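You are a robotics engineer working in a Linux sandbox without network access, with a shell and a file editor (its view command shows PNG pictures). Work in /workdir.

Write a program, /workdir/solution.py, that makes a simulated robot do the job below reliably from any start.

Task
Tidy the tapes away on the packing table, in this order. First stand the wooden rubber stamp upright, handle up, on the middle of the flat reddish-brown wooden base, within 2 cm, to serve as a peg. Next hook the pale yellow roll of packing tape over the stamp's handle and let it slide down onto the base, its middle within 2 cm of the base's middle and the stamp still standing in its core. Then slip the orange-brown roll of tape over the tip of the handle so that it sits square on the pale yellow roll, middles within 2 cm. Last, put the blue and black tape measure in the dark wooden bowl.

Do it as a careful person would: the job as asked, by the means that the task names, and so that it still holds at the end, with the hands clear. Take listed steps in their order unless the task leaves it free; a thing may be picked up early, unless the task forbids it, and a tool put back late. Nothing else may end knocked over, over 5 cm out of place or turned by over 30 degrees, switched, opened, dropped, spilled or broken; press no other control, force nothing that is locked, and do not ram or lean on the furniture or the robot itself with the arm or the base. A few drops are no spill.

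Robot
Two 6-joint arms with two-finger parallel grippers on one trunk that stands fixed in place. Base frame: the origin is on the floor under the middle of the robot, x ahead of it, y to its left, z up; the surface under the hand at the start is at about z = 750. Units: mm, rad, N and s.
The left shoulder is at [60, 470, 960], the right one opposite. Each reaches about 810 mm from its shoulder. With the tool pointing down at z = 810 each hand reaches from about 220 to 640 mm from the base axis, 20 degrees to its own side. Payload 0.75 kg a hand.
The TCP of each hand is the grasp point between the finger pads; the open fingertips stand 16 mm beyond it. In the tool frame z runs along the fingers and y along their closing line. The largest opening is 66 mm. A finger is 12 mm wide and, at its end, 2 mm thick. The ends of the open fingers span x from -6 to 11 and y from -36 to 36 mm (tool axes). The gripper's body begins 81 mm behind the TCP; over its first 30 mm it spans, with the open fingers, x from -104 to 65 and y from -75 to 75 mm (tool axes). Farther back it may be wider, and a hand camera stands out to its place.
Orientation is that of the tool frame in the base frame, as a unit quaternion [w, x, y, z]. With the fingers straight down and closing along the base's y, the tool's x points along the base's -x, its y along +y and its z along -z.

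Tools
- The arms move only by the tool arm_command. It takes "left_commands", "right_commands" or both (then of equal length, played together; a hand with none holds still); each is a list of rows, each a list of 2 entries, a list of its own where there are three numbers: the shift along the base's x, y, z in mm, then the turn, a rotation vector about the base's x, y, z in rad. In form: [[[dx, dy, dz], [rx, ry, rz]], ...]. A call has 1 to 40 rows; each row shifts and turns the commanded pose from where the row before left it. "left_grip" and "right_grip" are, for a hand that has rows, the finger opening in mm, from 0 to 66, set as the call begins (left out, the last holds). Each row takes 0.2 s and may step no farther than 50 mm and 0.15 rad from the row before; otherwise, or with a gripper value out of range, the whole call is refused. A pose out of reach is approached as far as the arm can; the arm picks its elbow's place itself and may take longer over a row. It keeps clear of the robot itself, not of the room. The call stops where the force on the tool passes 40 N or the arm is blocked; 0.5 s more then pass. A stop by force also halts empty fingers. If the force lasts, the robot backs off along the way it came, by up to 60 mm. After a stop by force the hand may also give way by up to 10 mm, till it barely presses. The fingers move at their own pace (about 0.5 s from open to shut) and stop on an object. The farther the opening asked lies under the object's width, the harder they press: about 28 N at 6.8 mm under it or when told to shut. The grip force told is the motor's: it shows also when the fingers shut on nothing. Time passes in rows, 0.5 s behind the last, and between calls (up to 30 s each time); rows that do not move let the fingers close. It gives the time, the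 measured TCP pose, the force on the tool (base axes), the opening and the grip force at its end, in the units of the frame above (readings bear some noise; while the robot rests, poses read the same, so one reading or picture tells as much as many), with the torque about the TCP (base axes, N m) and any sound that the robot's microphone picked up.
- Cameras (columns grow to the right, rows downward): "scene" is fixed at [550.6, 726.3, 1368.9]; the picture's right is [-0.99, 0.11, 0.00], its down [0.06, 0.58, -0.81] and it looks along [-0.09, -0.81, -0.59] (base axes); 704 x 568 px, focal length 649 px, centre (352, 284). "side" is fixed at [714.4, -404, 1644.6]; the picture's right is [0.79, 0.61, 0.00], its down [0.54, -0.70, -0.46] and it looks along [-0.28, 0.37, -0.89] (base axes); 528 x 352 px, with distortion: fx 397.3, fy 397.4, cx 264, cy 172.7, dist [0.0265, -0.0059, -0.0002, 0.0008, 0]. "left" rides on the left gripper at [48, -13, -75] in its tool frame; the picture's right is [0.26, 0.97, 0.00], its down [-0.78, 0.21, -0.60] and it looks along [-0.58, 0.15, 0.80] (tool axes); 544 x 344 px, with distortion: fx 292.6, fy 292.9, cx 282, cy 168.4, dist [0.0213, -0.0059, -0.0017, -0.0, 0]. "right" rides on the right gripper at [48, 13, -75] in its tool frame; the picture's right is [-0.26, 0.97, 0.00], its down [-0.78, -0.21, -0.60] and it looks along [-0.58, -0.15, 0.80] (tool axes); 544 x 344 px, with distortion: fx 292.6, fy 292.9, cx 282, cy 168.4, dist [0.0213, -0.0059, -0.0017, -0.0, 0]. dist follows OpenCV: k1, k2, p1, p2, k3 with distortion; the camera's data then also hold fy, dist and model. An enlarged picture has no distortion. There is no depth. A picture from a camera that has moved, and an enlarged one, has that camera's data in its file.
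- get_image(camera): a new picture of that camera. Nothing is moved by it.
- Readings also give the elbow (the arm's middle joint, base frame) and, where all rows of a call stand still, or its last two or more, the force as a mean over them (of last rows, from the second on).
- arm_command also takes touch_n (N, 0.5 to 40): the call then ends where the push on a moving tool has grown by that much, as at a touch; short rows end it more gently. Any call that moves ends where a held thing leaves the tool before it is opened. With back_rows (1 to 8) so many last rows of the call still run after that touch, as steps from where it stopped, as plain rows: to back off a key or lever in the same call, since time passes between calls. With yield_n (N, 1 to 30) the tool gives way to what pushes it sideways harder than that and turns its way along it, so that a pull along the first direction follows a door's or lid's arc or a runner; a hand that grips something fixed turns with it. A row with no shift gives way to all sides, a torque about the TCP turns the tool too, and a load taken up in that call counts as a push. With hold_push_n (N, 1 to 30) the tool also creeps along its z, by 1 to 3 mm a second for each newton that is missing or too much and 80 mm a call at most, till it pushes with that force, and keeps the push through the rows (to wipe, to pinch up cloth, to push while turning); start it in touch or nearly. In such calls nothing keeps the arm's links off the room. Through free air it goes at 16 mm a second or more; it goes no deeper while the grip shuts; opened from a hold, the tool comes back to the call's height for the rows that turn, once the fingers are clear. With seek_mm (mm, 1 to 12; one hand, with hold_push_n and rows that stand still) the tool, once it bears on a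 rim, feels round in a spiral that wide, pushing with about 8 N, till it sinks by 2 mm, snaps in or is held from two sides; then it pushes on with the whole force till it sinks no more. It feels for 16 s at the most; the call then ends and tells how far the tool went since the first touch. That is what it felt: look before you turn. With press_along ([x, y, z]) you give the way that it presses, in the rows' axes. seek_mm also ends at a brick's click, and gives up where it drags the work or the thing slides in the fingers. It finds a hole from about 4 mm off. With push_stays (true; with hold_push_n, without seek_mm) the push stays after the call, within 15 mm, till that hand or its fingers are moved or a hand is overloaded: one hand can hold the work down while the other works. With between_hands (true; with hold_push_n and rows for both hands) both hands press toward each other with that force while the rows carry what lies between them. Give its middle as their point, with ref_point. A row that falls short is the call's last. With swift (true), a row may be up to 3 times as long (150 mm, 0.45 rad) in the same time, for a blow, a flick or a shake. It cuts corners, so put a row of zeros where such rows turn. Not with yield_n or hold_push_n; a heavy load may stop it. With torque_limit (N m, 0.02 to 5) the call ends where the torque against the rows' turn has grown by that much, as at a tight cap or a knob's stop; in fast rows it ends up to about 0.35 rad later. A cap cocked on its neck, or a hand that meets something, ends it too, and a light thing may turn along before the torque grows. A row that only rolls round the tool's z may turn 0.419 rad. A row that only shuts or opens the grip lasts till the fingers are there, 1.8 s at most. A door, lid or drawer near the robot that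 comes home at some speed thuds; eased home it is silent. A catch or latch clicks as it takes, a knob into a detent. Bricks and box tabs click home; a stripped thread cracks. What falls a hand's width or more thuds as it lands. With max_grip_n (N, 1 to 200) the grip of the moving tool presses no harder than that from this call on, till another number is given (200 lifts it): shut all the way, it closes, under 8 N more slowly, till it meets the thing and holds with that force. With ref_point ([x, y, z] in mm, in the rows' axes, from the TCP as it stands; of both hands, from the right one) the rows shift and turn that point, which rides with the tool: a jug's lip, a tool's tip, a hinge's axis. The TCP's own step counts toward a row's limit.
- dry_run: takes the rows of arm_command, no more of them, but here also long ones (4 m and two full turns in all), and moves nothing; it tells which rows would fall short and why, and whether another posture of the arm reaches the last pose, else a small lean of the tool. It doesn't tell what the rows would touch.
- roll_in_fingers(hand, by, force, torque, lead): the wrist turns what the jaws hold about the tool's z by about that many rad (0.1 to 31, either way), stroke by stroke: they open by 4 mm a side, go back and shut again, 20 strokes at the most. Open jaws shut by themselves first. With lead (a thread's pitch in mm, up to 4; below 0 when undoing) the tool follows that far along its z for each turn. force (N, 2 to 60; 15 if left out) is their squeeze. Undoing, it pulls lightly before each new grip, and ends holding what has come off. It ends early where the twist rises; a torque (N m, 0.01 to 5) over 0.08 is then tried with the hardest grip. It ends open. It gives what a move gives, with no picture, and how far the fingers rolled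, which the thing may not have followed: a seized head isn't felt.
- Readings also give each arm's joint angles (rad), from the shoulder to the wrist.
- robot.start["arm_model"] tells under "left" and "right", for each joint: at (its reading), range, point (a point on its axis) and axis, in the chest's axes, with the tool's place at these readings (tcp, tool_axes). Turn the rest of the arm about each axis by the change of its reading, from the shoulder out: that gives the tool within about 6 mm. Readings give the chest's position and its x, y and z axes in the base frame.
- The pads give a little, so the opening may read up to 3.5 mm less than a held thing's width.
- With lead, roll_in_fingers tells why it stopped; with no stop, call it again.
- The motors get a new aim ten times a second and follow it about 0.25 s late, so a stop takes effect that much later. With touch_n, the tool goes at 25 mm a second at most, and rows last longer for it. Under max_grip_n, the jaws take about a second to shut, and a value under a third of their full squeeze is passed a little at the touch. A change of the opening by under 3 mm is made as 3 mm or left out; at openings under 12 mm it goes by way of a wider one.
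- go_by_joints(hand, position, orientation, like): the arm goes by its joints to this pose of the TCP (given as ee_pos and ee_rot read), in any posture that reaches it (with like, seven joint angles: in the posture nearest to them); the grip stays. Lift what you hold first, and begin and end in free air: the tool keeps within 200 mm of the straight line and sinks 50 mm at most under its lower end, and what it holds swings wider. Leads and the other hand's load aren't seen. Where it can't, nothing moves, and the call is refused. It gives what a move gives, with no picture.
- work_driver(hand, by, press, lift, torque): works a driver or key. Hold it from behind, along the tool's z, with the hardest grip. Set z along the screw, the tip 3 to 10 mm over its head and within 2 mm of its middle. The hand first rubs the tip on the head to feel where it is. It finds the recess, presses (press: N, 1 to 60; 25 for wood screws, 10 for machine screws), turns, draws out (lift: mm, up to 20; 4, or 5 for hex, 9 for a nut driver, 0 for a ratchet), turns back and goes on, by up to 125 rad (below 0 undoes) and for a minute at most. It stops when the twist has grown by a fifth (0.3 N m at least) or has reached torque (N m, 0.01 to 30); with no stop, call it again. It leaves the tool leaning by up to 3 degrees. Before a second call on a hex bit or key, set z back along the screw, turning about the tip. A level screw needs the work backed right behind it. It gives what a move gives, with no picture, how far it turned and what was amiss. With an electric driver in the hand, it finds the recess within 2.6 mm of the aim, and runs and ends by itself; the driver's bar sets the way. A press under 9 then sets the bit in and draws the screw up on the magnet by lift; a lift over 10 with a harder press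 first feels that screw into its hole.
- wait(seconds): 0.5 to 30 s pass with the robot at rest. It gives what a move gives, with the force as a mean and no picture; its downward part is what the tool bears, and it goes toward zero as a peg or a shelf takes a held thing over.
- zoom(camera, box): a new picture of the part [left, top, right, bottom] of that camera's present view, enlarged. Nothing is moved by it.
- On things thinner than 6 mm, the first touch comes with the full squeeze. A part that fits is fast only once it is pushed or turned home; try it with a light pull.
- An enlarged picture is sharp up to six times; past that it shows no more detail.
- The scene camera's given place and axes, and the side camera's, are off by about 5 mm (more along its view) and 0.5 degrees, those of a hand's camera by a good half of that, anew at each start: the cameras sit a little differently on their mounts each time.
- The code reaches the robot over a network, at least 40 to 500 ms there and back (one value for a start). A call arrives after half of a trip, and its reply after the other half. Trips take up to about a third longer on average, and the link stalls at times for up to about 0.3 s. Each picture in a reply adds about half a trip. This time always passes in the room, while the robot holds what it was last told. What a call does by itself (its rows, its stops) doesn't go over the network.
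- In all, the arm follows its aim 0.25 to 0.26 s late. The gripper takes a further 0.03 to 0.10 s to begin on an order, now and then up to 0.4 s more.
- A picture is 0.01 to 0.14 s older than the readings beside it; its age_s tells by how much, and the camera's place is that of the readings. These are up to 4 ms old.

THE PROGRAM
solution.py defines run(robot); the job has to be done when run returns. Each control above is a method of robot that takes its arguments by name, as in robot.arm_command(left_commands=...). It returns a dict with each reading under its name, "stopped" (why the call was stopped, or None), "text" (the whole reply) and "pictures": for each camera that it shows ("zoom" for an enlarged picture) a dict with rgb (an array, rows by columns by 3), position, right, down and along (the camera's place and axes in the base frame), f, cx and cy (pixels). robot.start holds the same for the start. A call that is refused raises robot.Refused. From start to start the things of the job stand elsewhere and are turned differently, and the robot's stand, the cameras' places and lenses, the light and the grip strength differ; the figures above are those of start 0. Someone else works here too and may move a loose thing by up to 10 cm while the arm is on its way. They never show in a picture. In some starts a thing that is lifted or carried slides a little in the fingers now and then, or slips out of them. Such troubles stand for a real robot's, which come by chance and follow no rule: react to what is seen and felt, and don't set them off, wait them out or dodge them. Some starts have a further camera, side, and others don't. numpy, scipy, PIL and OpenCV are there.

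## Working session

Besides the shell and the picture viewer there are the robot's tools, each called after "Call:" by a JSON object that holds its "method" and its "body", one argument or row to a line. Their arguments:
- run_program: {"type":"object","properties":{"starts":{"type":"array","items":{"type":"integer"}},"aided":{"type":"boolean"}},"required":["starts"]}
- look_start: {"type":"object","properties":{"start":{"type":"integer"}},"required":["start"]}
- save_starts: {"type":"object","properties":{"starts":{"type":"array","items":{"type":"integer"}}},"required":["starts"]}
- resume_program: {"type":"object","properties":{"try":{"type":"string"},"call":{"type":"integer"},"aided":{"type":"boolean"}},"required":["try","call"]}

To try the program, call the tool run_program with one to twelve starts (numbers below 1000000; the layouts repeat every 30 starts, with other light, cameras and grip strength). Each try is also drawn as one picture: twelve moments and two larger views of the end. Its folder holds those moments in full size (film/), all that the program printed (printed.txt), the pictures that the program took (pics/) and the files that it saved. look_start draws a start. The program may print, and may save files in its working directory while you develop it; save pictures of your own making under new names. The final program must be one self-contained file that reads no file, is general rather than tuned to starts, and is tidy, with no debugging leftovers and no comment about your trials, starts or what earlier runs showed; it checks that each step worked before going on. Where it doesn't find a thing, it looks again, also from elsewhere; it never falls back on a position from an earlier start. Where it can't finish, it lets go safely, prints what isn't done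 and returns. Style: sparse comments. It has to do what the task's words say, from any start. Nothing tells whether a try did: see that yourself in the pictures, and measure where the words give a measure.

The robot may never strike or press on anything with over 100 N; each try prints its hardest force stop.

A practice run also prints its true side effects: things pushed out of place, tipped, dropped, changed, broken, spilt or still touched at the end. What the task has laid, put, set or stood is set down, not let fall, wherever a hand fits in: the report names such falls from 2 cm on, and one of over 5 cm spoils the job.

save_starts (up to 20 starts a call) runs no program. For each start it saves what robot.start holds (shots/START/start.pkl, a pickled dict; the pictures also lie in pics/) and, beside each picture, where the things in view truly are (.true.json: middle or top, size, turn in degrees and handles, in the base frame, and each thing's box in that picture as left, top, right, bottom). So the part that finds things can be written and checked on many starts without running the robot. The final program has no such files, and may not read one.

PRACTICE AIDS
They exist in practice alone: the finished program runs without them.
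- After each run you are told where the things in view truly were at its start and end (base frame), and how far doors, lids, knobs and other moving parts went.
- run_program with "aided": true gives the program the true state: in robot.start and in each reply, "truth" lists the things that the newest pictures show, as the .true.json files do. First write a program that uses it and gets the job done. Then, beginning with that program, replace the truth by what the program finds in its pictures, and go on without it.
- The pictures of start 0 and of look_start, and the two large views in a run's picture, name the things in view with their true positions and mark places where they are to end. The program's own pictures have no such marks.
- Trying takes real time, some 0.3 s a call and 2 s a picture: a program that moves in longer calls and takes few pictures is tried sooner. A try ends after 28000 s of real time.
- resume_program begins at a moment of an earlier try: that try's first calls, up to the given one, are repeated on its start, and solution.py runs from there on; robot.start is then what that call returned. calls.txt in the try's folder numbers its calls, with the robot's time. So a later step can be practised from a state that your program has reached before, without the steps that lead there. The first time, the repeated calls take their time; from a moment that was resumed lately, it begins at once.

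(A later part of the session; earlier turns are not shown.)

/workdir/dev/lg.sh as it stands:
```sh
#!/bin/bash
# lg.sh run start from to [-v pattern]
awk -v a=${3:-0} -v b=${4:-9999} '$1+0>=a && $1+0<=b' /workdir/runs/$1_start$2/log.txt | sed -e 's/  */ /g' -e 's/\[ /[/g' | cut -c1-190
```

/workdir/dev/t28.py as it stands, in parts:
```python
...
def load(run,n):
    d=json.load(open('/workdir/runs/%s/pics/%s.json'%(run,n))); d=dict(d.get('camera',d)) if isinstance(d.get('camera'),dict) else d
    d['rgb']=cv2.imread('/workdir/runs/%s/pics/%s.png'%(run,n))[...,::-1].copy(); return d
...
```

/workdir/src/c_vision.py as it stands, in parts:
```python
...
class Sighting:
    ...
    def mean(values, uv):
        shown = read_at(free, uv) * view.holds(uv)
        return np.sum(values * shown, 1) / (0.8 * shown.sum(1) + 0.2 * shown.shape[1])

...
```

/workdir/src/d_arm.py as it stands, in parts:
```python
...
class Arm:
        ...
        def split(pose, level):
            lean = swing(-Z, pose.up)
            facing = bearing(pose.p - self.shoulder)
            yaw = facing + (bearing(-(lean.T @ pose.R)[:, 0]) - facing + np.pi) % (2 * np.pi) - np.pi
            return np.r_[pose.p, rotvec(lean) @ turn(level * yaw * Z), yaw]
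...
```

```bash
cd /workdir/dev; ./lg.sh 028 457 20 58 | grep -v '#[0-9]* | dtilt \[0. 0. 0.\]' | grep -v 'mv . [0-9][0-9] ' | sed -n '1,4p;22,60p' | cut -c1-140; cat > stats3.py <<'E'
import sys,glob,re,pickle,numpy as np
np.set_printoptions(precision=1,suppress=True,linewidth=200)
R=[]
for run in sys.argv[1:]:
  for d in sorted(glob.glob('/workdir/runs/%s_start*'%run)):
    L=[r for r in pickle.load(open(d+'/log.pkl','rb'))]
    C=lambda r,n: np.array(r['truth'][n]['centre'][:2])
    try:
        y=[i for i,r in enumerate(L) if r['load'] and r['load'][0]=='yellow roll']
        side=L[y[-1]]['side']; b=C(L[-1],'base'); o=b-[60,-470 if side=='right' else 470]; reach=np.linalg.norm(o); o/=reach; M=np.array([o,[-o[1],o[0]]])
        lean=np.degrees(np.arccos(-L[y[-1]]['load'][1][1][:,2]@L[y[-1]]['hand'][1][:,2]))
        R.append(np.r_[int(d.split('start')[-1]),reach,lean,M@(C(L[y[0]],'stamp')-b),M@(C(L[-1],'stamp')-b),M@(C(L[-1],'yellow roll')-b),'stamp' in L[y[-1]]['found']])
    except Exception as e: print(d,e)
R=np.array(R); print(len(R),'stamp set',R[:,3:5].mean(0),R[:,3:5].std(0),'stamp end',R[:,5:7].mean(0),R[:,5:7].std(0),'yellow',R[:,7:9].mean(0),R[:,7:9].std(0))
for nm,m in (('seen',R[:,9]>0),('blind',R[:,9]==0),('reach>600',R[:,1]>600),('reach<560',R[:,1]<560)): print(nm,m.sum(),R[m,3:9].mean(0),R[m,3:9].std(0))
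print(R[np.argsort(-np.linalg.norm(R[:,7:9],axis=1))[:6]])
E
python stats3.py 021 022 026 027 028
```

```text
020 mv r 2 [4 -2 -1] -> [473.4 16.8 850.4] F [-12 -14 2] w 29.9 
021 load [15.3 -0.3 23.6] d [-0.2 -0.1 0.3] tilt 0.4 0.77/0.80/0.68
022 mv r 5 [-1 -4 -21] -> [475.5 16.2 837.6] F [4 6 9] w 29.9 
022 TRUE stamp [473, 21, 809] yaw 151 tilt 1 foot 770
038 mv r 3 [0 0 0] -> [391.8 -196.9 799.1] F [-10 -6 6] w 14.6 
038 TRUE yello [364, -232, 774] yaw 107 tilt 1 foot 750
039 mv r 5 [1 0 45] -> [392.4 -197.3 827.3] F [16 6 -10] w 14.6 
039 TRUE yello [365, -232, 802] yaw 107 tilt 1 foot 777
040 load [17. 41.5 9.8] d [3.3 -2.4 -3.8] tilt 0.4 0.89/0.70/0.26
040 PLACE right stamp
041 mv r 8 [0 1 122] -> [395.1 -196.2 946.7] F [-2 0 -9] w 14.6 
041 TRUE yello [369, -229, 921] yaw 106 tilt 1 foot 896
042 TRUE yello [472, 29, 921] yaw -39 tilt 3 foot 895
043 mv r 2 [3 -2 7] -> [476.1 -17.8 928.1] F [13 23 -3] w 14.2 
043 TRUE yello [475, 31, 911] yaw -40 tilt 3 foot 884
044 load [15.8 41.1 13.3] d [-1.2 -0.3 3.5] tilt 2.5 0.88/0.77/0.27
045 mv r 2 [6 0 -25] -> [479.7 -19.4 922.6] F [-12 -18 0] w 14.0 
045 TRUE yello [478, 29, 906] yaw -41 tilt 1 foot 881
046 mv r 3 [1 -3 -38] -> [482.7 -22.1 889.8] F [2 5 5] w 14.0 
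046 TRUE yello [481, 27, 873] yaw -40 tilt 1 foot 848
047 load [16.6 41.3 12.4] d [0.8 0.1 -0.9] tilt 0.3 0.88/0.78/0.27
047 HOOK right
048 mv r 7 [15 -3 -34] -> [496.3 -27.2 852.4] F [-11 -12 3] w 14.0 
048 TRUE yello [492, 23, 840] yaw -40 tilt 14 foot 804
049 hunt stamp 0 stamp [475 25 809]
049 #13 NO-stamp | dtilt [0. 0. 0.] doff [0. 0. 0.]
049 load [17.1 41.2 11.8] d [0.5 -0. -0.6] tilt 14.3 0.86/0.78/0.27
050 mv r 2 [0 -3 -9] -> [497.9 -27.9 847.2] F [1 2 5] w 14.0 
050 TRUE yello [493, 22, 835] yaw -40 tilt 14 foot 799
051 mv r 5 [-2 2 -19] -> [497.4 -27.1 827.3] F [3 3 4] w 14.0 
051 TRUE yello [492, 23, 816] yaw -39 tilt 14 foot 780
052 TRUE stamp [472, 26, 809] yaw 152 tilt 0 foot 770
052 TRUE yello [481, 32, 812] yaw -39 tilt 2 foot 786
053 mv r 4 [1 3 -11] -> [485.5 -15. 827.7] F [-8 -14 13] w 13.9 
053 TRUE stamp [475, 29, 809] yaw 151 tilt 1 foot 770
053 TRUE yello [483, 35, 812] yaw -39 tilt 4 foot 784
054 mv r 2 [3 1 13] -> [485.8 -14.8 827.8] F [0 0 5] w 13.9 
055 mv r 3 [0 0 0] -> [486. -15.2 828.2] F [-6 -12 1] w 22.9 
055 TRUE stamp [479, 33, 809] yaw 152 tilt 0 foot 770
055 TRUE yello [482, 36, 794] yaw -36 tilt 0 foot 770
056 mv r 8 [2 3 84] -> [486.5 -13.5 881.1] F [-1 -2 -8] w 22.9 
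056 INSPECT yellow roll
057 mv r 3 [0 0 0] -> [486.6 -13.2 883.9] F [9 12 -6] w 66.0 
47 stamp set [-0.2 -0.4] [1.6 1.4] stamp end [ 2.5 -0.5] [2.7 2.5] yellow [ 4.3 -1.4] [3.  3.4]
seen 43 [-0.3 -0.6  2.  -0.9  3.8 -1.7] [1.6 1.2 2.2 2.3 2.4 3.3]
blind 4 [0.8 1.  7.1 3.2 9.2 1.8] [1.4 2.3 2.5 2.2 4.5 2.4]
reach>600 11 [-0.3 -0.1  2.9  1.   4.4 -0.1] [1.9 1.7 3.7 2.9 4.7 3.5]
reach<560 12 [-0.5 -0.   1.4  1.   3.6  0.6] [1.4 0.8 2.3 1.7 2.  2. ]
[[457.  643.9  44.5  -1.5  -1.3  10.8   1.2  15.6   0.    0. ]
 [157.  643.9  41.1   1.4  -0.1   7.4   3.6  10.9   2.6   0. ]
 [455.  583.4  10.7   1.4  -2.8   4.2  -5.7   7.1  -7.1   1. ]
 [406.  586.4  13.1   0.    1.4   3.4  -5.    6.9  -7.2   1. ]
 [214.  581.2   9.8   3.4  -1.    6.9  -2.1   9.9  -1.    1. ]
 [223.  567.2  10.8  -1.5  -4.8   2.7  -5.5   5.2  -7.3   1. ]]
```

```bash
cd /workdir; ls; ls dev src; wc -l src/*; cat dev/build.sh
```

```text
__pycache__
all.txt
dev
pics
runs
shots
solution.py
src
src_v1
src_v2
start0
dev:
J.py
V.py
__pycache__
a.png
b.png
build.sh
calib.py
calib2.py
cand1.pkl
clear.py
common.py
ed.py
lg.sh
lib0.py
m0.png
m1.png
m2.png
m3.png
mstat.py
pens.py
replay.py
sets.pkl
show.py
solution_v024.py
stats1.py
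stats2.py
stats3.py
sum.sh
t1.py
t10.py
t11.py
t12.pkl
t12.py
t13.py
t14.py
t15.py
t16.py
t17.py
t18.py
t19.py
t2.pkl
t2.py
t20.py
t21.py
t22.py
t23.py
t24.py
t25.py
t26.py
t27.py
t28.py
t29.py
t3.py
t30.py
t31.py
t32.py
t33.py
t4.py
t5.py
t6.py
t7.py
t8.py
t9.py
x_blind.py
x_debug.py
x_drop.py
x_motion.py
x_motion2.py
x_shallow.py
x_slip.py

src:
a_head.py
b_models.py
c_vision.py
d_arm.py
e_plan.py
f_scene.py
g_job.py
   86 src/a_head.py
  192 src/b_models.py
  267 src/c_vision.py
  231 src/d_arm.py
  127 src/e_plan.py
  177 src/f_scene.py
  379 src/g_job.py
 1459 total
#!/bin/bash
# usage: build.sh [extra dev files...]
cd /workdir
python - "$@" <<'PY'
import glob,sys
parts=[open(f).read().strip('\n') for f in sorted(glob.glob('src/[a-z]_*.py'))]+[open(f).read().strip('\n') for f in sys.argv[1:]]
open('solution.py','w').write('\n\n\n'.join(parts)+'\n')
PY
python -m py_compile solution.py && wc -l solution.py
```

```bash
cd /workdir; cat src/a_head.py src/g_job.py
```

```text
"""Stand the stamp on the base, stack both tape rolls over it, put the tape measure in the bowl.

Things are found by fitting their outlines to the pictures. The fixed cameras give rough places;
the hand cameras measure target and load relative to the fingers, and so the hand's true tilt too.
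"""
from collections import namedtuple
from contextlib import suppress
from functools import partial
from itertools import product

import cv2
import numpy as np
from scipy.spatial import ConvexHull
from scipy.spatial.distance import cdist
from scipy.spatial.transform import Rotation

TABLE = 750.0
X, Y, Z = np.eye(3)


# ---------------------------------------------------------------- geometry

def unit(v):
    return v / np.maximum(np.linalg.norm(v, axis=-1, keepdims=True), 1e-9)


def turn(rotvec):
    return Rotation.from_rotvec(rotvec).as_matrix()


def rotvec(R):
    return Rotation.from_matrix(R).as_rotvec()


def angle(a, b):
    return np.arctan2(np.linalg.norm(np.cross(a, b)), a @ b)


def swing(a, b):
    """The shortest turn that takes direction a to direction b."""
    return turn(unit(np.cross(a, b)) * angle(a, b))


def flat(v):
    return v * (X + Y)


def apart(a, b):
    return np.linalg.norm(flat(a - b), axis=-1)


def bearing(v):
    return np.arctan2(v[1], v[0])


def cheapest(options):
    return min(options, key=lambda option: option[0])


class Pose:
    def __init__(self, p=(0, 0, 0), R=np.eye(3)):
        self.p, self.R = np.array(p, float), np.array(R, float)

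    def __call__(self, points):
        return np.asarray(points) @ self.R.T + self.p

    def __matmul__(self, other):
        return Pose(self(other.p), self.R @ other.R)

    def inv(self):
        return Pose(-self.p @ self.R, self.R.T)

    def shifted(self, by):
        return Pose(self.p + by, self.R)

    def turned(self, R, about):
        return Pose(about + R @ (self.p - about), R @ self.R)

    @property
    def up(self):
        return self.R[:, 2]


def twist(a, b, point=(0, 0, 0)):
    """The shift of a point that rides along, and the turn, from pose a to pose b."""
    return np.r_[b(point) - a(point), rotvec(b.R @ a.R.T)]

# ---------------------------------------------------------------- the job

STEPS = {STAMP: 'stand the stamp on the base', YELLOW: 'hook the yellow roll over the stamp',
         BROWN: 'set the brown roll on the yellow one', MEASURE: 'put the tape measure in the bowl'}
LOOKOUTS = (260, 400), (260, 280), (260, 160), (260, 20), (400, 80), (420, 240), (420, 420)
SEAT_ROOM = lathe([(r, z) for r in (15, 35, 52) for z in (10, 35, 70)], 24)


class Stuck(Exception):
    pass


def pile_under(shape):
    return [SEATS[shape][0]] + pile_under(SEATS[shape][0]) if shape in SEATS else []


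class Job:
    def __init__(self, robot):
        self.scene, self.troubles = Scene(robot), (Trouble, robot.Refused)
        self.arms = self.scene.arms
        self.arm, self.setbacks, self.checked = self.arms[0], 0, False
        self.searches, self.last_views = {}, {}
        self.scene.survey(THINGS, robot.start['pictures'])
        self.bare_spots = [pose.p for shape, pose in self.scene.items() if shape in SEATS]

    # -- what is to be done

    def carrier(self):
        return next((arm for arm in self.arms if arm.load), None)

    def seat(self, shape):
        support, height = SEATS[shape]
        return self.scene.last_seen[support] + height * Z

    def done(self, shape):
        if any(thing not in self.scene for thing in [shape] + pile_under(shape)):
            return False
        pose, seat = self.scene[shape], self.seat(shape)
        if shape is MEASURE:
            return apart(pose(shape.middle), seat) < 30 and pose(shape.middle)[2] < seat[2] + 50
        centred = apart(pose.p, seat) < (11 if shape is STAMP else 14)
        if shape is STAMP and YELLOW in self.scene and apart(self.scene[YELLOW].p, pose.p) < 14:
            centred = max(apart(self.scene[YELLOW].p, seat), apart(pose.p, seat)) < 17
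        return centred and upright(pose, 0.1) and abs(pose.p[2] - seat[2]) < 8

    def errand(self):
        """The thing to move next, and whether it may go to its seat or has to make way."""
        for i, shape in enumerate(SEATS):
            if not self.done(shape):
                crowd = [other for other in list(SEATS)[i:] if other in self.scene
                         and other.distance(self.scene[other], SEAT_ROOM + self.seat(shape)).min() < 2]
                if set(crowd) <= {shape}:
                    return shape, True
                return max(crowd, key=lambda other: other.extent(self.scene[other])[0] + 8 * (other in ROLLS)), False
        return None, False

    def seats(self, shape, pose):
        foot, rest = self.seat(shape), Pose()
        if shape is MEASURE:
            # Held by one end, it goes in off centre to leave room for the fingers.
            foot, rest = self.scene[BOWL].p, in_bowl(shape, pose.R, 9 * flat(pose.R[:, 0]) * on_its_face(pose))
        return [(0, Pose(foot, turn(yaw * Z)) @ rest) for yaw in YAWS]

    def stopovers(self, shape, pose):
        """Free places on the table for the thing, each with the cost of taking it on from there."""
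        things = self.scene.others(shape)
        spots = [(np.hypot(x, y) / 40, np.array([max(spot[0] + x, 300), spot[1] + y, TABLE]))
                 for spot in self.bare_spots or [pose.p] for x in (-40, 0, 40) for y in (-80, -40, 0, 40, 80)]
        spots = sorted(((cost + crowding(SEAT_ROOM + spot + 5 * Z, things, 45) + apart(spot, pose.p) / 150, spot)
                        for cost, spot in spots), key=lambda option: option[0])
        towards = cheapest([(cost + apart(spot, self.seat(shape)) / 40, spot) for cost, spot in spots])[1]
        turns = [turn(yaw * Z) for yaw in YAWS[::2]]
        if not upright(pose, 1.0):
            turns += [R @ pose.R for R in turns]
        options = []
        for spot in spots[0][1], towards:
            for stop in (resting(shape, R, spot) for R in turns):
                onward = best_grasp(self.arms, shape, stop, self.seats(shape, stop), things)[0]
                options.append((onward / 2, stop))
        return options

    # -- moving about

    def travel(self, arm, goal, margin=110):
        self.arm, start = arm, arm.hand
        unknown = len(self.scene) + bool(arm.load) < len(THINGS)
        height = headroom(arm, [start] + arm.between(start, goal), self.scene.others(), margin, 28 + 60 * unknown)
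        if start.p[2] < height - 8:
            arm.move(start.shifted((height - start.p[2]) * Z))
        over = goal.shifted(max(height - goal.p[2], 0) * Z)
        path = arm.between(arm.hand, over)
        worst = max(path, key=partial(trespass, arm))
        if trespass(arm, worst) > max(trespass(arm, start), trespass(arm, over)) + 2:
            arm.move(worst.shifted(60 * unit(flat(arm.shoulder - worst.p))))
        arm.move(over)
        arm.settle(over, within=6, tries=1)
        if over.p[2] > goal.p[2] + 3:
            arm.move(goal)

    def park(self, *arms):
        for arm in arms:
            if np.linalg.norm(arm.hand.p - arm.home.p) > 50:
                self.travel(arm, arm.home)

    def take_turn(self, arm):
        self.park(*(other for other in self.arms if other is not arm))

    def view(self, arm, hand, above, shapes):
        self.travel(arm, viewpoint(arm, hand, shapes, self.scene, above))

    def check(self, arm, *shapes):
        """Look at the things; forget those that should be in plain view and are not."""
        shares = {shape: self.scene.share(arm, shape) for shape in shapes}
        found = self.scene.look(arm, *(shape for shape in shapes if shares[shape] > 0.18))
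        for shape in shapes:
            if shape in found:
                self.searches.pop(shape, None)
            elif shares[shape] > 0.28:
                del self.scene[shape]

    def confirm(self, arm, shape, within):
        """Go on only if the thing is still where it was."""
        before = self.scene[shape]
        self.check(arm, shape)
        if np.linalg.norm(twist(before, self.scene[shape], shape.middle)[:3]) > within:
            raise Trouble(f'the {shape.name} is not where it was')

    def find(self, shape):
        """Look for a thing in ever more thorough ways. After a false find, go on with the next way."""
        def from_here():
            return shape in self.scene.look(self.arm, shape)

        def from_afar():
            self.park(*self.arms)
            return self.scene.survey([shape])

        def from_above(arm, spot):
            self.take_turn(arm)
            self.travel(arm, Pose(spot, tool(bearing(spot - arm.shoulder) / 2)))
            return from_here()

        def underneath():
            if shape is not STAMP or len(self.scene.last_seen) < len(THINGS) or self.carrier():
                return False
            for roll in BROWN, YELLOW:
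                if roll in self.scene and apart(self.scene[roll].p, last) < 80:
                    self.carry(roll, to_seat=False)
            return from_above(*spots[0])

        last = self.scene.last_seen.get(shape, np.append(REGION.mean(0), TABLE))
        spots = [(arm, np.array([x, y * np.sign(arm.shoulder[1]), 990])) for arm in self.arms for x, y in LOOKOUTS]
        spots.sort(key=lambda option: apart(option[1] + 120 * X, last))
        ways = [partial(from_above, *spot) for spot in spots]
        ways = [from_here, ways[0], from_afar, ways[1], underneath] + ways[2:]
        if not any(way() for way in self.searches.setdefault(shape, iter(2 * ways))):
            raise Stuck(f'the {shape.name} is nowhere to be seen')

    # -- handling

    def pick(self, shape, seats):
        """Take the thing so that it can go to one of the seats; False if no grasp will do."""
        scene = self.scene
        _, arm, grasp = best_grasp(self.arms, shape, scene[shape], seats, scene.others(shape))
        if not grasp:
            return False
        self.take_turn(arm)
        arm.grip(OPEN)
        hand = scene[shape] @ grasp.hand
        self.view(arm, hand, 85, [shape])
        self.confirm(arm, shape, 35)
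        pose = scene[shape]
        grasp = best_grasp([arm], shape, pose, seats, scene.others(shape), hand)[2]
        if not grasp:
            raise Trouble(f'the {shape.name} lies otherwise than it seemed')
        entry = pose.R @ grasp.entry
        hand = (pose @ grasp.hand).shifted(entry)
        back = pose.up if shape in ROLLS else unit(Z - hand.R[:, 1] * hand.R[2, 1])
        back = back * (np.max((pose(shape.corners) - hand.p) @ back) + 30)
        arm.grip(grasp.opening)
        self.travel(arm, hand.shifted(back), margin=15)
        self.confirm(arm, shape, 12)
        hand = hand.shifted(twist(pose, scene[shape], shape.middle)[:3])
        arm.settle(hand.shifted(back), within=5)
        if arm.lower(hand, pace=15) > 9:
            raise Trouble(f'the fingers came down on something at the {shape.name}')
        if entry.any():
            arm.move(hand.shifted(-entry), pace=8)
        arm.settle(hand.shifted(-entry), within=3, tries=1)
        arm.grip(0)
        if abs(arm.width - grasp.width) > 6:
            raise Trouble(f'the fingers did not close on the {shape.name}')
        origin = scene.pop(shape)
        hold = arm.hand.inv() @ origin
        # Closing draws the thing between the pads, and turns a roll square to them.
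        drawn = (grasp.hand.inv()(shape.middle) - hold(shape.middle)) * (X + Y if shape in ROLLS else Y)
        arm.load, arm.hold, self.setbacks = shape, hold.shifted(drawn), 0
        arm.move(arm.hand.shifted(30 * Z), pace=15)
        scene.look(arm)
        if shape.distance(arm.hold, PAD[None])[0] > 2:
            self.set_down(arm, origin)
            raise Trouble(f'the {shape.name} has slid to the fingertips')
        return True

    def hook(self, arm, seat):
        """Bring the roll down tilted. Its low side passes the stamp's block with room to spare and
        then closes in on it, which leaves the high side the whole play of the core."""
        def goal(along, ahead, height, tip):
            foot = self.scene[STAMP].p + ahead * along + height * Z
            return Pose(foot, seat.R).turned(turn(tip * np.cross(Z, along)), foot + 31 * along) @ arm.hold.inv()

        finger = unit(flat((seat @ arm.hold.inv()).p - seat.p))
        ends = [way * unit(flat(self.scene[STAMP].R[:, 0])) for way in (1, -1)]
        along = min(ends, key=lambda end: arm.strain(goal(end, 0, 8, 0.25)) + 8 * max(-end @ finger, 0) ** 2)
        if arm.lower(goal(along, 4, 32, 0.25), pace=15) > 9:
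            raise Trouble('the yellow roll came down on the handle')
        before = self.scene[STAMP]
        self.scene.look(arm, STAMP)
        if apart(before.p, self.scene[STAMP].p) > 10 or not upright(self.scene[STAMP]):
            raise Trouble('the stamp has been pushed aside')
        arm.settle(goal(along, 4, 28, 0.25), within=3)
        arm.lower(goal(along, 4, 8, 0.25), pace=8)
        arm.settle(goal(along, 4, 8, 0.25), within=3, tries=1)
        arm.move(goal(along, -2, 8, 0.25), goal(along, -4, 6, 0), pace=8)
        return Pose(self.scene[STAMP].p - 2 * along, seat.R)

    def place(self, arm, seats, support=None):
        """Set the load down on one of the seats, which go with the support; False if none can be reached."""
        shape, scene = arm.load, self.scene
        seat = best_seat(arm, arm.hold, arm.width, seats, scene.others())[1]
        if not seat:
            return False
        # The arm gives a little outward as it sets a thing down.
        seat = seat.shifted(2.5 * unit(flat(arm.shoulder - seat.p)) * (shape is not YELLOW))
        anchor = support and scene[support]

        def goal(height):
            moved = scene[support].p - anchor.p if support else 0
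            return seat.shifted(moved + height * Z) @ arm.hold.inv()

        if support:
            self.view(arm, goal(0), 40, [support])
            self.confirm(arm, support, 30)
        over = headroom(arm, [goal(0)], scene.others(), 15, 18) - goal(0).p[2]
        self.travel(arm, goal(over), margin=15 if support else 110)
        if support:
            self.confirm(arm, support, 12)
        else:
            scene.look(arm)
        arm.settle(goal(over), within=4)
        if support is STAMP:
            seat, anchor = self.hook(arm, seat), scene[STAMP]
        else:
            if arm.lower(goal(10), pace=12) > 9:
                raise Trouble(f'the {shape.name} came down on something')
            scene.look(arm)
            arm.settle(goal(10), within=3, tries=1)
        self.set_down(arm, goal(0) @ arm.hold)
        self.inspect(shape)
        return True

    def set_down(self, arm, seat):
        """Lower the load till the seat bears it, and let go."""
        shape, goal = arm.load, seat @ arm.hold.inv()
        for depth in 6, 11, 16:
            if arm.lower(goal.shifted(-depth * Z), pace=8) > 4:
                break
        if arm.hand.p[2] - goal.p[2] > (15 if shape is MEASURE else 9):
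            raise Trouble(f'the {shape.name} did not go all the way down')
        pose = Pose(flat((arm.hand @ arm.hold).p) + seat.p * Z, seat.R)
        self.scene.put(shape, pose, 6, shape is MEASURE or not upright(seat))
        self.last_views[shape], arm.load = (arm, arm.hand), None
        arm.grip(arm.width + 9)
        arm.move(arm.hand.shifted(55 * Z), pace=12)

    def inspect(self, shape):
        arm, hand = self.last_views[shape]
        shapes = [thing for thing in [shape] + pile_under(shape)
                  if thing in self.scene and apart(self.scene[thing].p, hand.p) < 100]
        self.take_turn(arm)
        arm.grip(OPEN)
        self.view(arm, hand, 70, shapes)
        self.check(arm, *shapes[:2])

    def recover(self):
        arm = self.arm
        if arm.load and arm.width < SHUT:
            self.scene.last_seen[arm.load], arm.load = arm.hand.p, None
        if not arm.load and arm.width < OPEN - 2:
            arm.grip(arm.width + 12)
        low = headroom(arm, [arm.hand], self.scene.others(), 30, 40) - arm.hand.p[2]
        if low > 5:
            arm.move(arm.hand.shifted(low * Z), pace=15)

    def carry(self, shape, to_seat):
        """Take the thing to its seat, or else to a free place from which it can go on later."""
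        scene, stops = self.scene, None
        if not self.carrier():
            pose = scene[shape]
            direct = to_seat and (shape not in ROLLS or upright(pose, 0.4))
            if not (direct and self.pick(shape, self.seats(shape, pose))):
                stops = self.stopovers(shape, pose)
                if not self.pick(shape, stops):
                    del scene[shape]
                    raise Trouble(f'the {shape.name} cannot be grasped as it seems to lie')
        arm = self.carrier()
        self.take_turn(arm)
        held = arm.hand @ arm.hold
        # With a roll held far aslant, the camera would look past its seat.
        to_seat &= arm.load is shape and self.setbacks < 4 and (shape not in ROLLS or angle(arm.hold.up, -Z) < 0.85)
        if not (to_seat and self.place(arm, self.seats(shape, held), SEATS[shape][0])
                or self.place(arm, stops or self.stopovers(arm.load, held))):
            raise Stuck(f'there is no place for the {arm.load.name}')

    def withdraw(self):
        """Set down what is still held, at worst on what lies below, and take the hands away."""
        with suppress(*self.troubles):
            self.recover()
        for arm in self.arms:
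            with suppress(*self.troubles):
                if arm.load:
                    self.place(arm, self.stopovers(arm.load, arm.hand @ arm.hold))
            with suppress(*self.troubles):
                while arm.load and arm.lower(arm.hand.shifted(-12 * Z), pace=8) < 5:
                    pass
            with suppress(*self.troubles):
                self.arm, arm.load = arm, None
                self.recover()
                self.park(arm)

    # -- the whole

    def step(self):
        """Make one move toward the end; True once there is none left to make."""
        for shape in THINGS:
            if shape not in self.scene and all(arm.load is not shape for arm in self.arms):
                self.find(shape)
        shape, clear = self.errand()
        if not shape:
            return self.finish()
        self.checked = False
        self.carry(shape, clear)
        return False

    def finish(self):
        """With the hands clear, let a fixed camera check all; where it doubts, look closely once more."""
        self.park(*self.arms)
        if self.checked:
            return True
        self.checked = True
        doubtful = {MEASURE if shape in (MEASURE, BOWL) else BROWN for shape in self.scene.unconfirmed()}
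        for shape in doubtful & set(self.last_views):
            self.inspect(shape)
        return not doubtful

    def work(self):
        troubled = False
        for _ in range(40):
            try:
                if troubled:
                    self.recover()
                troubled = False
                if self.step():
                    return
            except self.troubles as trouble:
                print(f'Trying again: {trouble}.')
                troubled, self.setbacks = True, self.setbacks + 1
        raise Stuck('too much has gone wrong')


def run(robot):
    job = Job(robot)
    try:
        job.work()
    except Exception as reason:  # whatever ends the work, nothing may stay in the hands
        print(f'Giving up: {reason}.')
        job.withdraw()
    left = [step for shape, step in STEPS.items() if not job.done(shape)]
    print('Not done: ' + '; '.join(left) + '.' if left else 'All done.')
```

```bash
cd /workdir; cat src/d_arm.py src/e_plan.py
```

```text
# ---------------------------------------------------------------- arms

OPEN, SHUT = 66.0, 5.0
PAD = np.array([3.5, 0, 5])
DOWN = np.diag([-1.0, 1, -1])
BODY = np.vstack([rectangle(25, 75, -81), rectangle(25, 35, -81), rectangle(45, 28, -81) - 59 * X,
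                  rectangle(15, 35, -62) + 51 * X])


class Trouble(Exception):
    pass


def tool(yaw, lean=0.0):
    """Fingers down, then leaning about their closing line toward the bearing `yaw`."""
    return turn(yaw * Z) @ turn(-lean * Y) @ DOWN


def hand_points(opening):
    fingers = [corners.reshape(-1, 4, 3) for corners in finger_corners(FINGER[:3], opening)]
    rungs = [f[k] + (f[k + 1] - f[k]) * t for f in fingers for k in (0, 1) for t in (0, 1 / 3, 2 / 3, 1)]
    return np.vstack(rungs + [BODY])


def signed_angle(a, b, axis):
    return np.arctan2(np.cross(a, b) @ axis, a @ b)


class Arm:
    """Poses are those of the true hand: the readings, corrected by what its camera has shown."""

    def __init__(self, robot, side, places):
        self.robot, self.side, self.places = robot, side, places
        model = robot.start['arm_model'][side]
        joints = np.array(model['point'] + [model['tcp']])[[1, 3, 5, 7]] + robot.start['chest position']
        self.shoulder, self.links = joints[0], np.linalg.norm(np.diff(joints, axis=0), axis=1)
        self.home = Pose(self.shoulder + [230, 20 * np.sign(self.shoulder[1]), 90], DOWN)
        self.offset, self.tilt = np.zeros(3), np.zeros(3)
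        self.doubt = np.diag(np.square([10, 10, 7, 0.06, 0.06, 0.05]))
        self.drag = np.zeros(6)
        self.load = self.hold = None
        self.note(robot.start)
        self.mount, self.mount_score = Pose(), 0.0
        self.adopt(robot.start['pictures'][side])

    def note(self, reply):
        w, x, y, z = reply[self.side + '_ee_rot']
        self.reading = Pose(reply[self.side + '_ee_pos'], Rotation.from_quat([x, y, z, w]).as_matrix())
        self.width = reply[self.side + '_grip_width']

    def facing(self, point):
        return turn(bearing(point - self.shoulder) * Z)

    @property
    def hand(self):
        return Pose(self.reading.p + self.offset, turn(self.facing(self.reading.p) @ self.tilt) @ self.reading.R)

    def as_read(self, hand):
        p = hand.p - self.offset
        return Pose(p, turn(-self.facing(p) @ self.tilt) @ hand.R)

    def correct(self, by, doubt):
        self.offset += by[:3]
        self.tilt += by[3:] @ self.facing(self.reading.p)
        self.doubt = doubt

    def adopt(self, picture):
        """Keep this view from the hand. The open fingertips in it tell how the camera sits on its mount."""
        self.view = view = View(picture)
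        if self.mount_score < 0.88 and self.width > 55 and not self.load:
            tips = finger_shape(FINGER[:2], self.width)
            view.blockers = [(finger_shape(FINGER[1:], self.width), self.reading, 0.3)]
            starts = [self.reading.shifted(view.pose.R @ [a, b, 0]) for a in (-2, 2) for b in (-4, 0, 4)]
            best = max((fit(view, tips, start, [3, 3, 3, 1e-4, 1e-4, 1e-4], (3, 2, 1, 1)) for start in starts),
                       key=lambda seen: seen.outline)
            if best.outline > self.mount_score:
                self.mount, self.mount_score = best.pose.inv() @ view.pose, best.outline

    def aimed(self, hand, things, margin=1.5):
        """The last view, as if taken from this pose of the hand among these things."""
        self.view.pose = hand @ self.mount
        self.view.blockers = [(shape, pose, 1.5) for shape, pose in things]
        self.view.blockers.append((finger_shape(FINGER, self.width), hand, margin))
        if self.load:
            self.view.blockers.append((self.load, hand @ self.hold, margin))
        return self.view

    def inspect_load(self, things):
        """See how the load lies in the fingers, where it may have slid or swung about the pads."""
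        def tried(pose, aside, sunk, swung, keeled=0):
            start = pose.turned(turn(swung * hinge + keeled * across), pads.p).shifted(sunk * down + aside * across)
            seen = fit(view, self.load, start, [3, 0.6, 3, 0.03, 0.07, 0.04], (3, 3, 2, 1.3, 1, 0.7), pads)
            change = np.linalg.norm(twist(held, seen.pose, self.load.middle) * [1, 1, 1, 40, 40, 40])
            return change / 200 - seen.outline * seen.colour ** 0.2 * seen.length / (seen.length + 12), seen

        hand = self.hand
        view = self.aimed(hand, things)
        view.blockers.pop()
        pads, held, hinge = Pose(hand(PAD), hand.R), hand @ self.hold, hand.R[:, 1]
        across = unit(np.cross(hinge, Z))
        down = np.cross(hinge, across)
        moves = [*product((-5, 0, 5), range(-5, 30, 5), [0]), *product([0], (0, 7, 16), (-0.3, -0.13, 0.13, 0.3))]
        if self.load is STAMP:  # its round head turns every way
            moves += product([0], (0, 4), (-0.15, 0, 0.15), (-0.26, -0.13, 0.13, 0.26))
        options = [tried(held, *move) for move in moves]
        seen = cheapest(options)[1]
        if seen.outline < 0.85:
            options += [tried(seen.pose, *way * shake) for shake in np.diag([4, 4, 0.1]) for way in (1, -1)]
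            seen = cheapest(options)[1]
        if seen.outline > 0.45:
            self.hold = hand.inv() @ seen.pose
        return seen

    def joints(self, hand):
        """A point and the axis of each joint, with the elbow up."""
        upper, fore, last = self.links
        wrist = hand.p - last * hand.up
        out, reach = unit(wrist - self.shoulder), np.linalg.norm(wrist - self.shoulder)
        across = unit(np.cross(Z, out))
        along = (upper ** 2 - fore ** 2 + reach ** 2) / (2 * reach)
        elbow = self.shoulder + along * out + np.sqrt(max(upper ** 2 - along ** 2, 2500)) * np.cross(out, across)
        forearm = unit(wrist - elbow)
        axes = [Z, across, across, forearm, unit(np.cross(forearm, hand.up)), hand.up]
        return np.array([self.shoulder, self.shoulder, elbow, wrist, wrist, wrist]), np.array(axes)

    def bulk(self):
        """The arm as one rough shape."""
        elbow, wrist = self.joints(self.hand)[0][2:4]
        chain = [self.shoulder - 150 * Z, self.shoulder, elbow - 55 * unit(wrist - elbow), wrist, self.hand(-100 * Z)]
        ball = lathe([(22, -24), (33, 0), (22, 24)], 8)
        links = [np.vstack([a + ball, b + ball]) for a, b in zip(chain, chain[1:])]
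        return Shape('arm', [Solid(corners) for corners in links + [self.hand(hand_points(self.width))]])

    def reach(self, hand):
        return np.linalg.norm(hand.p - self.links[2] * hand.up - self.shoulder) / self.links[:2].sum()

    def eased(self, hand):
        """The pose, leaning outward if need be: with the elbow straight, friction reads as a great force."""
        for _ in range(4):
            lean = np.clip(3 * (self.reach(hand) - 0.95), 0, 0.1)
            hand = hand.turned(turn(lean * unit(np.cross(hand.up, hand.p - self.shoulder))), hand.p)
        return hand

    def strain(self, hand):
        """0 for an easy posture, 1 and more near the arm's limits."""
        reach = self.reach(hand)
        if reach > 0.985:
            return 100 * reach
        _, axes = self.joints(hand)
        bend = angle(axes[3], hand.up)
        wring, roll = signed_angle(axes[1], axes[4], axes[3]), signed_angle(axes[4], hand.R[:, 1], hand.up)
        excess = np.array([(reach - 0.88) / 0.07, (0.5 - reach) / 0.15, (0.8 - bend) / 0.4, (bend - 1.8) / 0.25,
                           (abs(wring) - 0.3) / 0.8, (abs(roll) - 2.2) / 0.5]).clip(0)
        return np.sum(excess ** 2 + excess ** 6) + 0.05 * roll ** 2

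    def friction(self, hand):
        """The Jacobian, how far each joint trails its command while it moves, and how far it sags."""
        points, axes = self.joints(hand)
        reach = apart(points[3], points[0])
        trail = np.array([2.4, 0.042 * reach, 6, 2.5, 2.5, 2.5]) * 1e-3
        sag = np.array([0, 0.075, 0.035, 0, 0, 0]) * (reach - 400) * 1e-3
        return np.vstack([np.cross(axes, hand.p - points).T, axes.T]), trail, sag

    def between(self, a, b, pace=28.0):
        """Poses from a to b that start and end slowly and keep the wrist from rolling past its stop.
        The lean turns along with the hand, so a load stays level, unless that strains the arm."""
        def split(pose, level):
            lean = swing(-Z, pose.up)
            facing = bearing(pose.p - self.shoulder)
            yaw = facing + (bearing(-(lean.T @ pose.R)[:, 0]) - facing + np.pi) % (2 * np.pi) - np.pi
            return np.r_[pose.p, rotvec(lean) @ turn(level * yaw * Z), yaw]
        paths = []
        for level in (1, 0):
            start, way = split(a, level), split(b, level) - split(a, level)
            count = int(1.5 * max(np.linalg.norm(way[:3]), 230 * np.linalg.norm(way[3:])) / pace) + 2
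            steps = [start + way * t * t * (3 - 2 * t) for t in np.linspace(0, 1, count + 1)[1:]]
            path = [Pose(s[:3], turn(turn(level * s[6] * Z) @ s[3:6]) @ tool(s[6])) for s in steps]
            paths.append((max(map(self.strain, path)) - 2 * level, path))
        return cheapest(paths)[1]

    def move(self, *hands, pace=28.0):
        """Go through these poses, leading each joint by as much as friction and weight hold it back."""
        path = [self.reading]
        for hand in hands:
            path += map(self.eased, self.between(path[-1], self.as_read(hand), pace))
        aims = []
        for before, pose in zip([None] + path, path):
            J, trail, sag = self.friction(pose)
            if before:
                self.drag = np.clip(self.drag.clip(-1, 1) + np.linalg.solve(J, twist(before, pose)) / 3e-4, -1, 1)
            lead = J @ (trail * self.drag - sag)
            aims.append(Pose(pose.p + lead[:3], turn(lead[3:]) @ pose.R))
        rows = []
        for step in map(twist, aims, aims[1:]):
            parts = int(max(np.linalg.norm(step[:3]) / 48, np.linalg.norm(step[3:]) / 0.145)) + 1
            rows += [(step / parts).reshape(2, 3).tolist()] * parts
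        for first in range(0, len(rows), 40):
            self.command(rows[first:first + 40])

    def lower(self, hand, pace):
        """Go down to the pose and tell how far above it something held the hand up."""
        self.move(hand, pace=pace)
        short = self.hand.p[2] - hand.p[2]
        if short > 4:
            J, trail, _ = self.friction(self.reading)
            self.drag += np.linalg.solve(J, twist(self.hand, hand)) / trail
            self.move(self.hand)
        return short

    def command(self, rows, opening=None):
        grip = {} if opening is None else {self.side + '_grip': float(np.clip(opening, 0, OPEN))}
        before, reply = self.reading, self.robot.arm_command(**{self.side + '_commands': rows}, **grip)
        self.note(reply)
        way = np.linalg.norm(twist(before, self.reading) * [1, 1, 1, 200, 200, 200])
        self.doubt += way * np.diag([0.05] * 3 + [1.5e-6] * 3)
        if reply['stopped']:
            self.drag = np.zeros(6)
            raise Trouble(f"the {self.side} arm {reply['stopped']}")
        if self.load and self.width < SHUT:
            raise Trouble(f'the {self.load.name} has slipped out of the fingers')

    def settle(self, hand, within=1.5, tries=4):
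        for _ in range(tries):
            error = twist(self.hand, hand)
            if np.linalg.norm(error[:3]) < within and np.linalg.norm(error[3:]) < 0.01 * within:
                break
            self.move(hand)

    def grip(self, opening):
        self.command([[[0, 0, 0], [0, 0, 0]]] * 3, opening)

# ---------------------------------------------------------------- choosing grasps and viewpoints

WALL = 43.9
LEANS = np.radians([0, 10, 20, 27, 34, 40, 46])
IMPOSSIBLE = 18.0

# In the thing's frame, the fingers come down `entry` off the pose `hand`, at `opening`, and close on `width`.
Grasp = namedtuple('Grasp', 'cost hand entry opening width')


def upright(pose, within=0.2):
    return angle(pose.up, Z) < within


def on_its_face(pose):
    return abs(pose.R[2, 1]) > 0.75


def grasps(shape, pose, camera_side):
    def at(point, R, opening, width, cost=0.0, entry=(0, 0, 0)):
        return Grasp(cost + angle(R[:, 2], -sky) ** 2, Pose(point - R @ PAD, R), np.array(entry), opening, width)

    sky = Z @ pose.R
    for lean in LEANS if upright(pose) else np.r_[LEANS, np.radians([53, 60, 68])]:
        if shape is STAMP:
            yield from (at(61 * Z, tool(yaw, lean), 58, 30) for yaw in YAWS)
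        elif shape is MEASURE:
            for R in (tool(yaw, way * lean) for yaw in (0, np.pi) for way in (1, -1)):
                if not on_its_face(pose):
                    up = unit(sky * (X + Z))
                    yield at(shape.middle + 8 * up, turn(np.arctan2(up[0], up[2]) * Y) @ R, 64, 33)
                else:
                    # On its face it is wider than the hand opens, so the fingers slide in from its narrow end.
                    up = np.sign(sky[1]) * Y
                    yield at([-19, 0, 32.8] + up, swing(Z, up) @ R, OPEN, 61, lean, (-17, 0, -4.5))
        else:
            rim = (38 if shape is YELLOW else 35) * Z
            for R in (tool(yaw, lean) for yaw in YAWS):
                yield at(rim - WALL * camera_side * R[:, 1], R, 35, 12)
                yield at(rim + WALL * camera_side * R[:, 1], R, 35, 12, 1.5)


def crowding(points, things, room=18.0):
    gaps = [shape.distance(pose, points).min() for shape, pose in things
            if np.linalg.norm(points - pose(shape.middle), axis=1).min() < 80 + room]
    gaps.append(points[:, 2].min() - TABLE + 4)
    return sum(4 * max(1 - gap / room, 0) ** 2 + 4 * max(3 - gap, 0) for gap in gaps)


def trespass(arm, hand):
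    """The cost of reaching beyond the near part of the table and the arm's ways to the things: the rest is unknown."""
    points = flat(hand(BODY) - arm.shoulder)
    beyond = points[:, 0] + arm.shoulder[0] - 590
    for way in (flat(place - arm.shoulder) for place in arm.places.values()):
        along = (points @ way / (way @ way)).clip(0, 1)
        beyond = np.minimum(beyond, apart(points, along[:, None] * way) - 70)
    return 10 - 10 / (1 + (max(beyond.max(), 0) / 42) ** 2)


def awkwardness(arm, hand, opening, things, limit=50):
    cost = arm.strain(hand)
    if cost > limit:
        return cost
    cost = max(cost, arm.strain(hand.shifted(70 * Z)))
    return cost + trespass(arm, hand) + crowding(hand(hand_points(opening)), things)


def best_seat(arm, hold, width, seats, things, limit=1.5 * IMPOSSIBLE):
    """Of these (cost, pose) for the load, the one that the arm sets it down in most easily."""
    best = limit, None
    for cost, seat in seats:
        if cost < best[0]:
            cost += awkwardness(arm, seat @ hold.inv(), width + 9, things, best[0] - cost)
            best = cheapest([best, (cost, seat)])
    return best


def best_grasp(arms, shape, pose, seats, things, like=None):
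    """The cost, the arm and the grasp for taking the thing to one of the seats, with the hand turned like that one."""
    options = []
    for arm in arms:
        for grasp in grasps(shape, pose, np.sign(arm.mount.p[1])):
            hand = pose @ grasp.hand
            cost = grasp.cost + (np.linalg.norm(twist(like, hand)[3:]) if like else 0)
            if cost < 4:
                options.append((cost + awkwardness(arm, hand, grasp.opening, things, IMPOSSIBLE), arm, grasp))
    best = IMPOSSIBLE, None, None
    for cost, arm, grasp in sorted(options, key=lambda option: option[0]):
        if cost < best[0]:
            more, seat = best_seat(arm, grasp.hand.inv(), grasp.width, seats, things, best[0] - cost)
            if seat:
                best = cost + more, arm, grasp
    return best


def headroom(arm, path, things, margin, gap):
    """How high the hand has to be along the path to clear all that stands within the margin."""
    local = hand_points(arm.width)
    if arm.load:
        local = np.vstack([local, arm.hold(arm.load.corners)])
    points = np.vstack([hand(local) - hand.p[2] * Z for hand in path])
    height = TABLE + 20 - points[:, 2].min()
    for shape, pose in things:
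        middle = pose(shape.middle)
        near = apart(points, middle) < apart(pose(shape.corners), middle).max() + margin
        if near.any():
            height = max(height, shape.extent(pose)[1] - points[near, 2].min())
    return height + gap


def viewpoint(arm, hand, shapes, scene, above):
    """A pose near the given one, and turned much like it, from which the hand's camera sees these things well."""
    back, aside = unit(flat(hand.R[:, 0])), unit(flat(hand.R[:, 1]))
    options = []
    for righted in (0, 0.45, 0.9) if angle(hand.up, -Z) > 0.4 else (0,):
        R = turn(righted * rotvec(swing(hand.up, -Z))) @ hand.R
        for a in range(-20, 161, 30):
            for b in range(-120, 121, 30) if arm.load else (-30, 0, 30):
                there = Pose(hand.p + a * back + b * aside, R)
                there.p[2] = max(hand.p[2] + above, headroom(arm, [there], scene.others(), 60, 28))
                cost = 0.12 * arm.strain(there) + 0.3 * trespass(arm, there)
                cost += np.linalg.norm(there.p - hand.p) / 700 + 0.2 * righted
                if there.p[0] > 230 and cost < 1:
                    cost -= sum(arm.aimed(there, scene.others(s), 5).share(s, scene[s], border=25) for s in shapes)
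                options.append((cost, there))
    return cheapest(options)[1]
```

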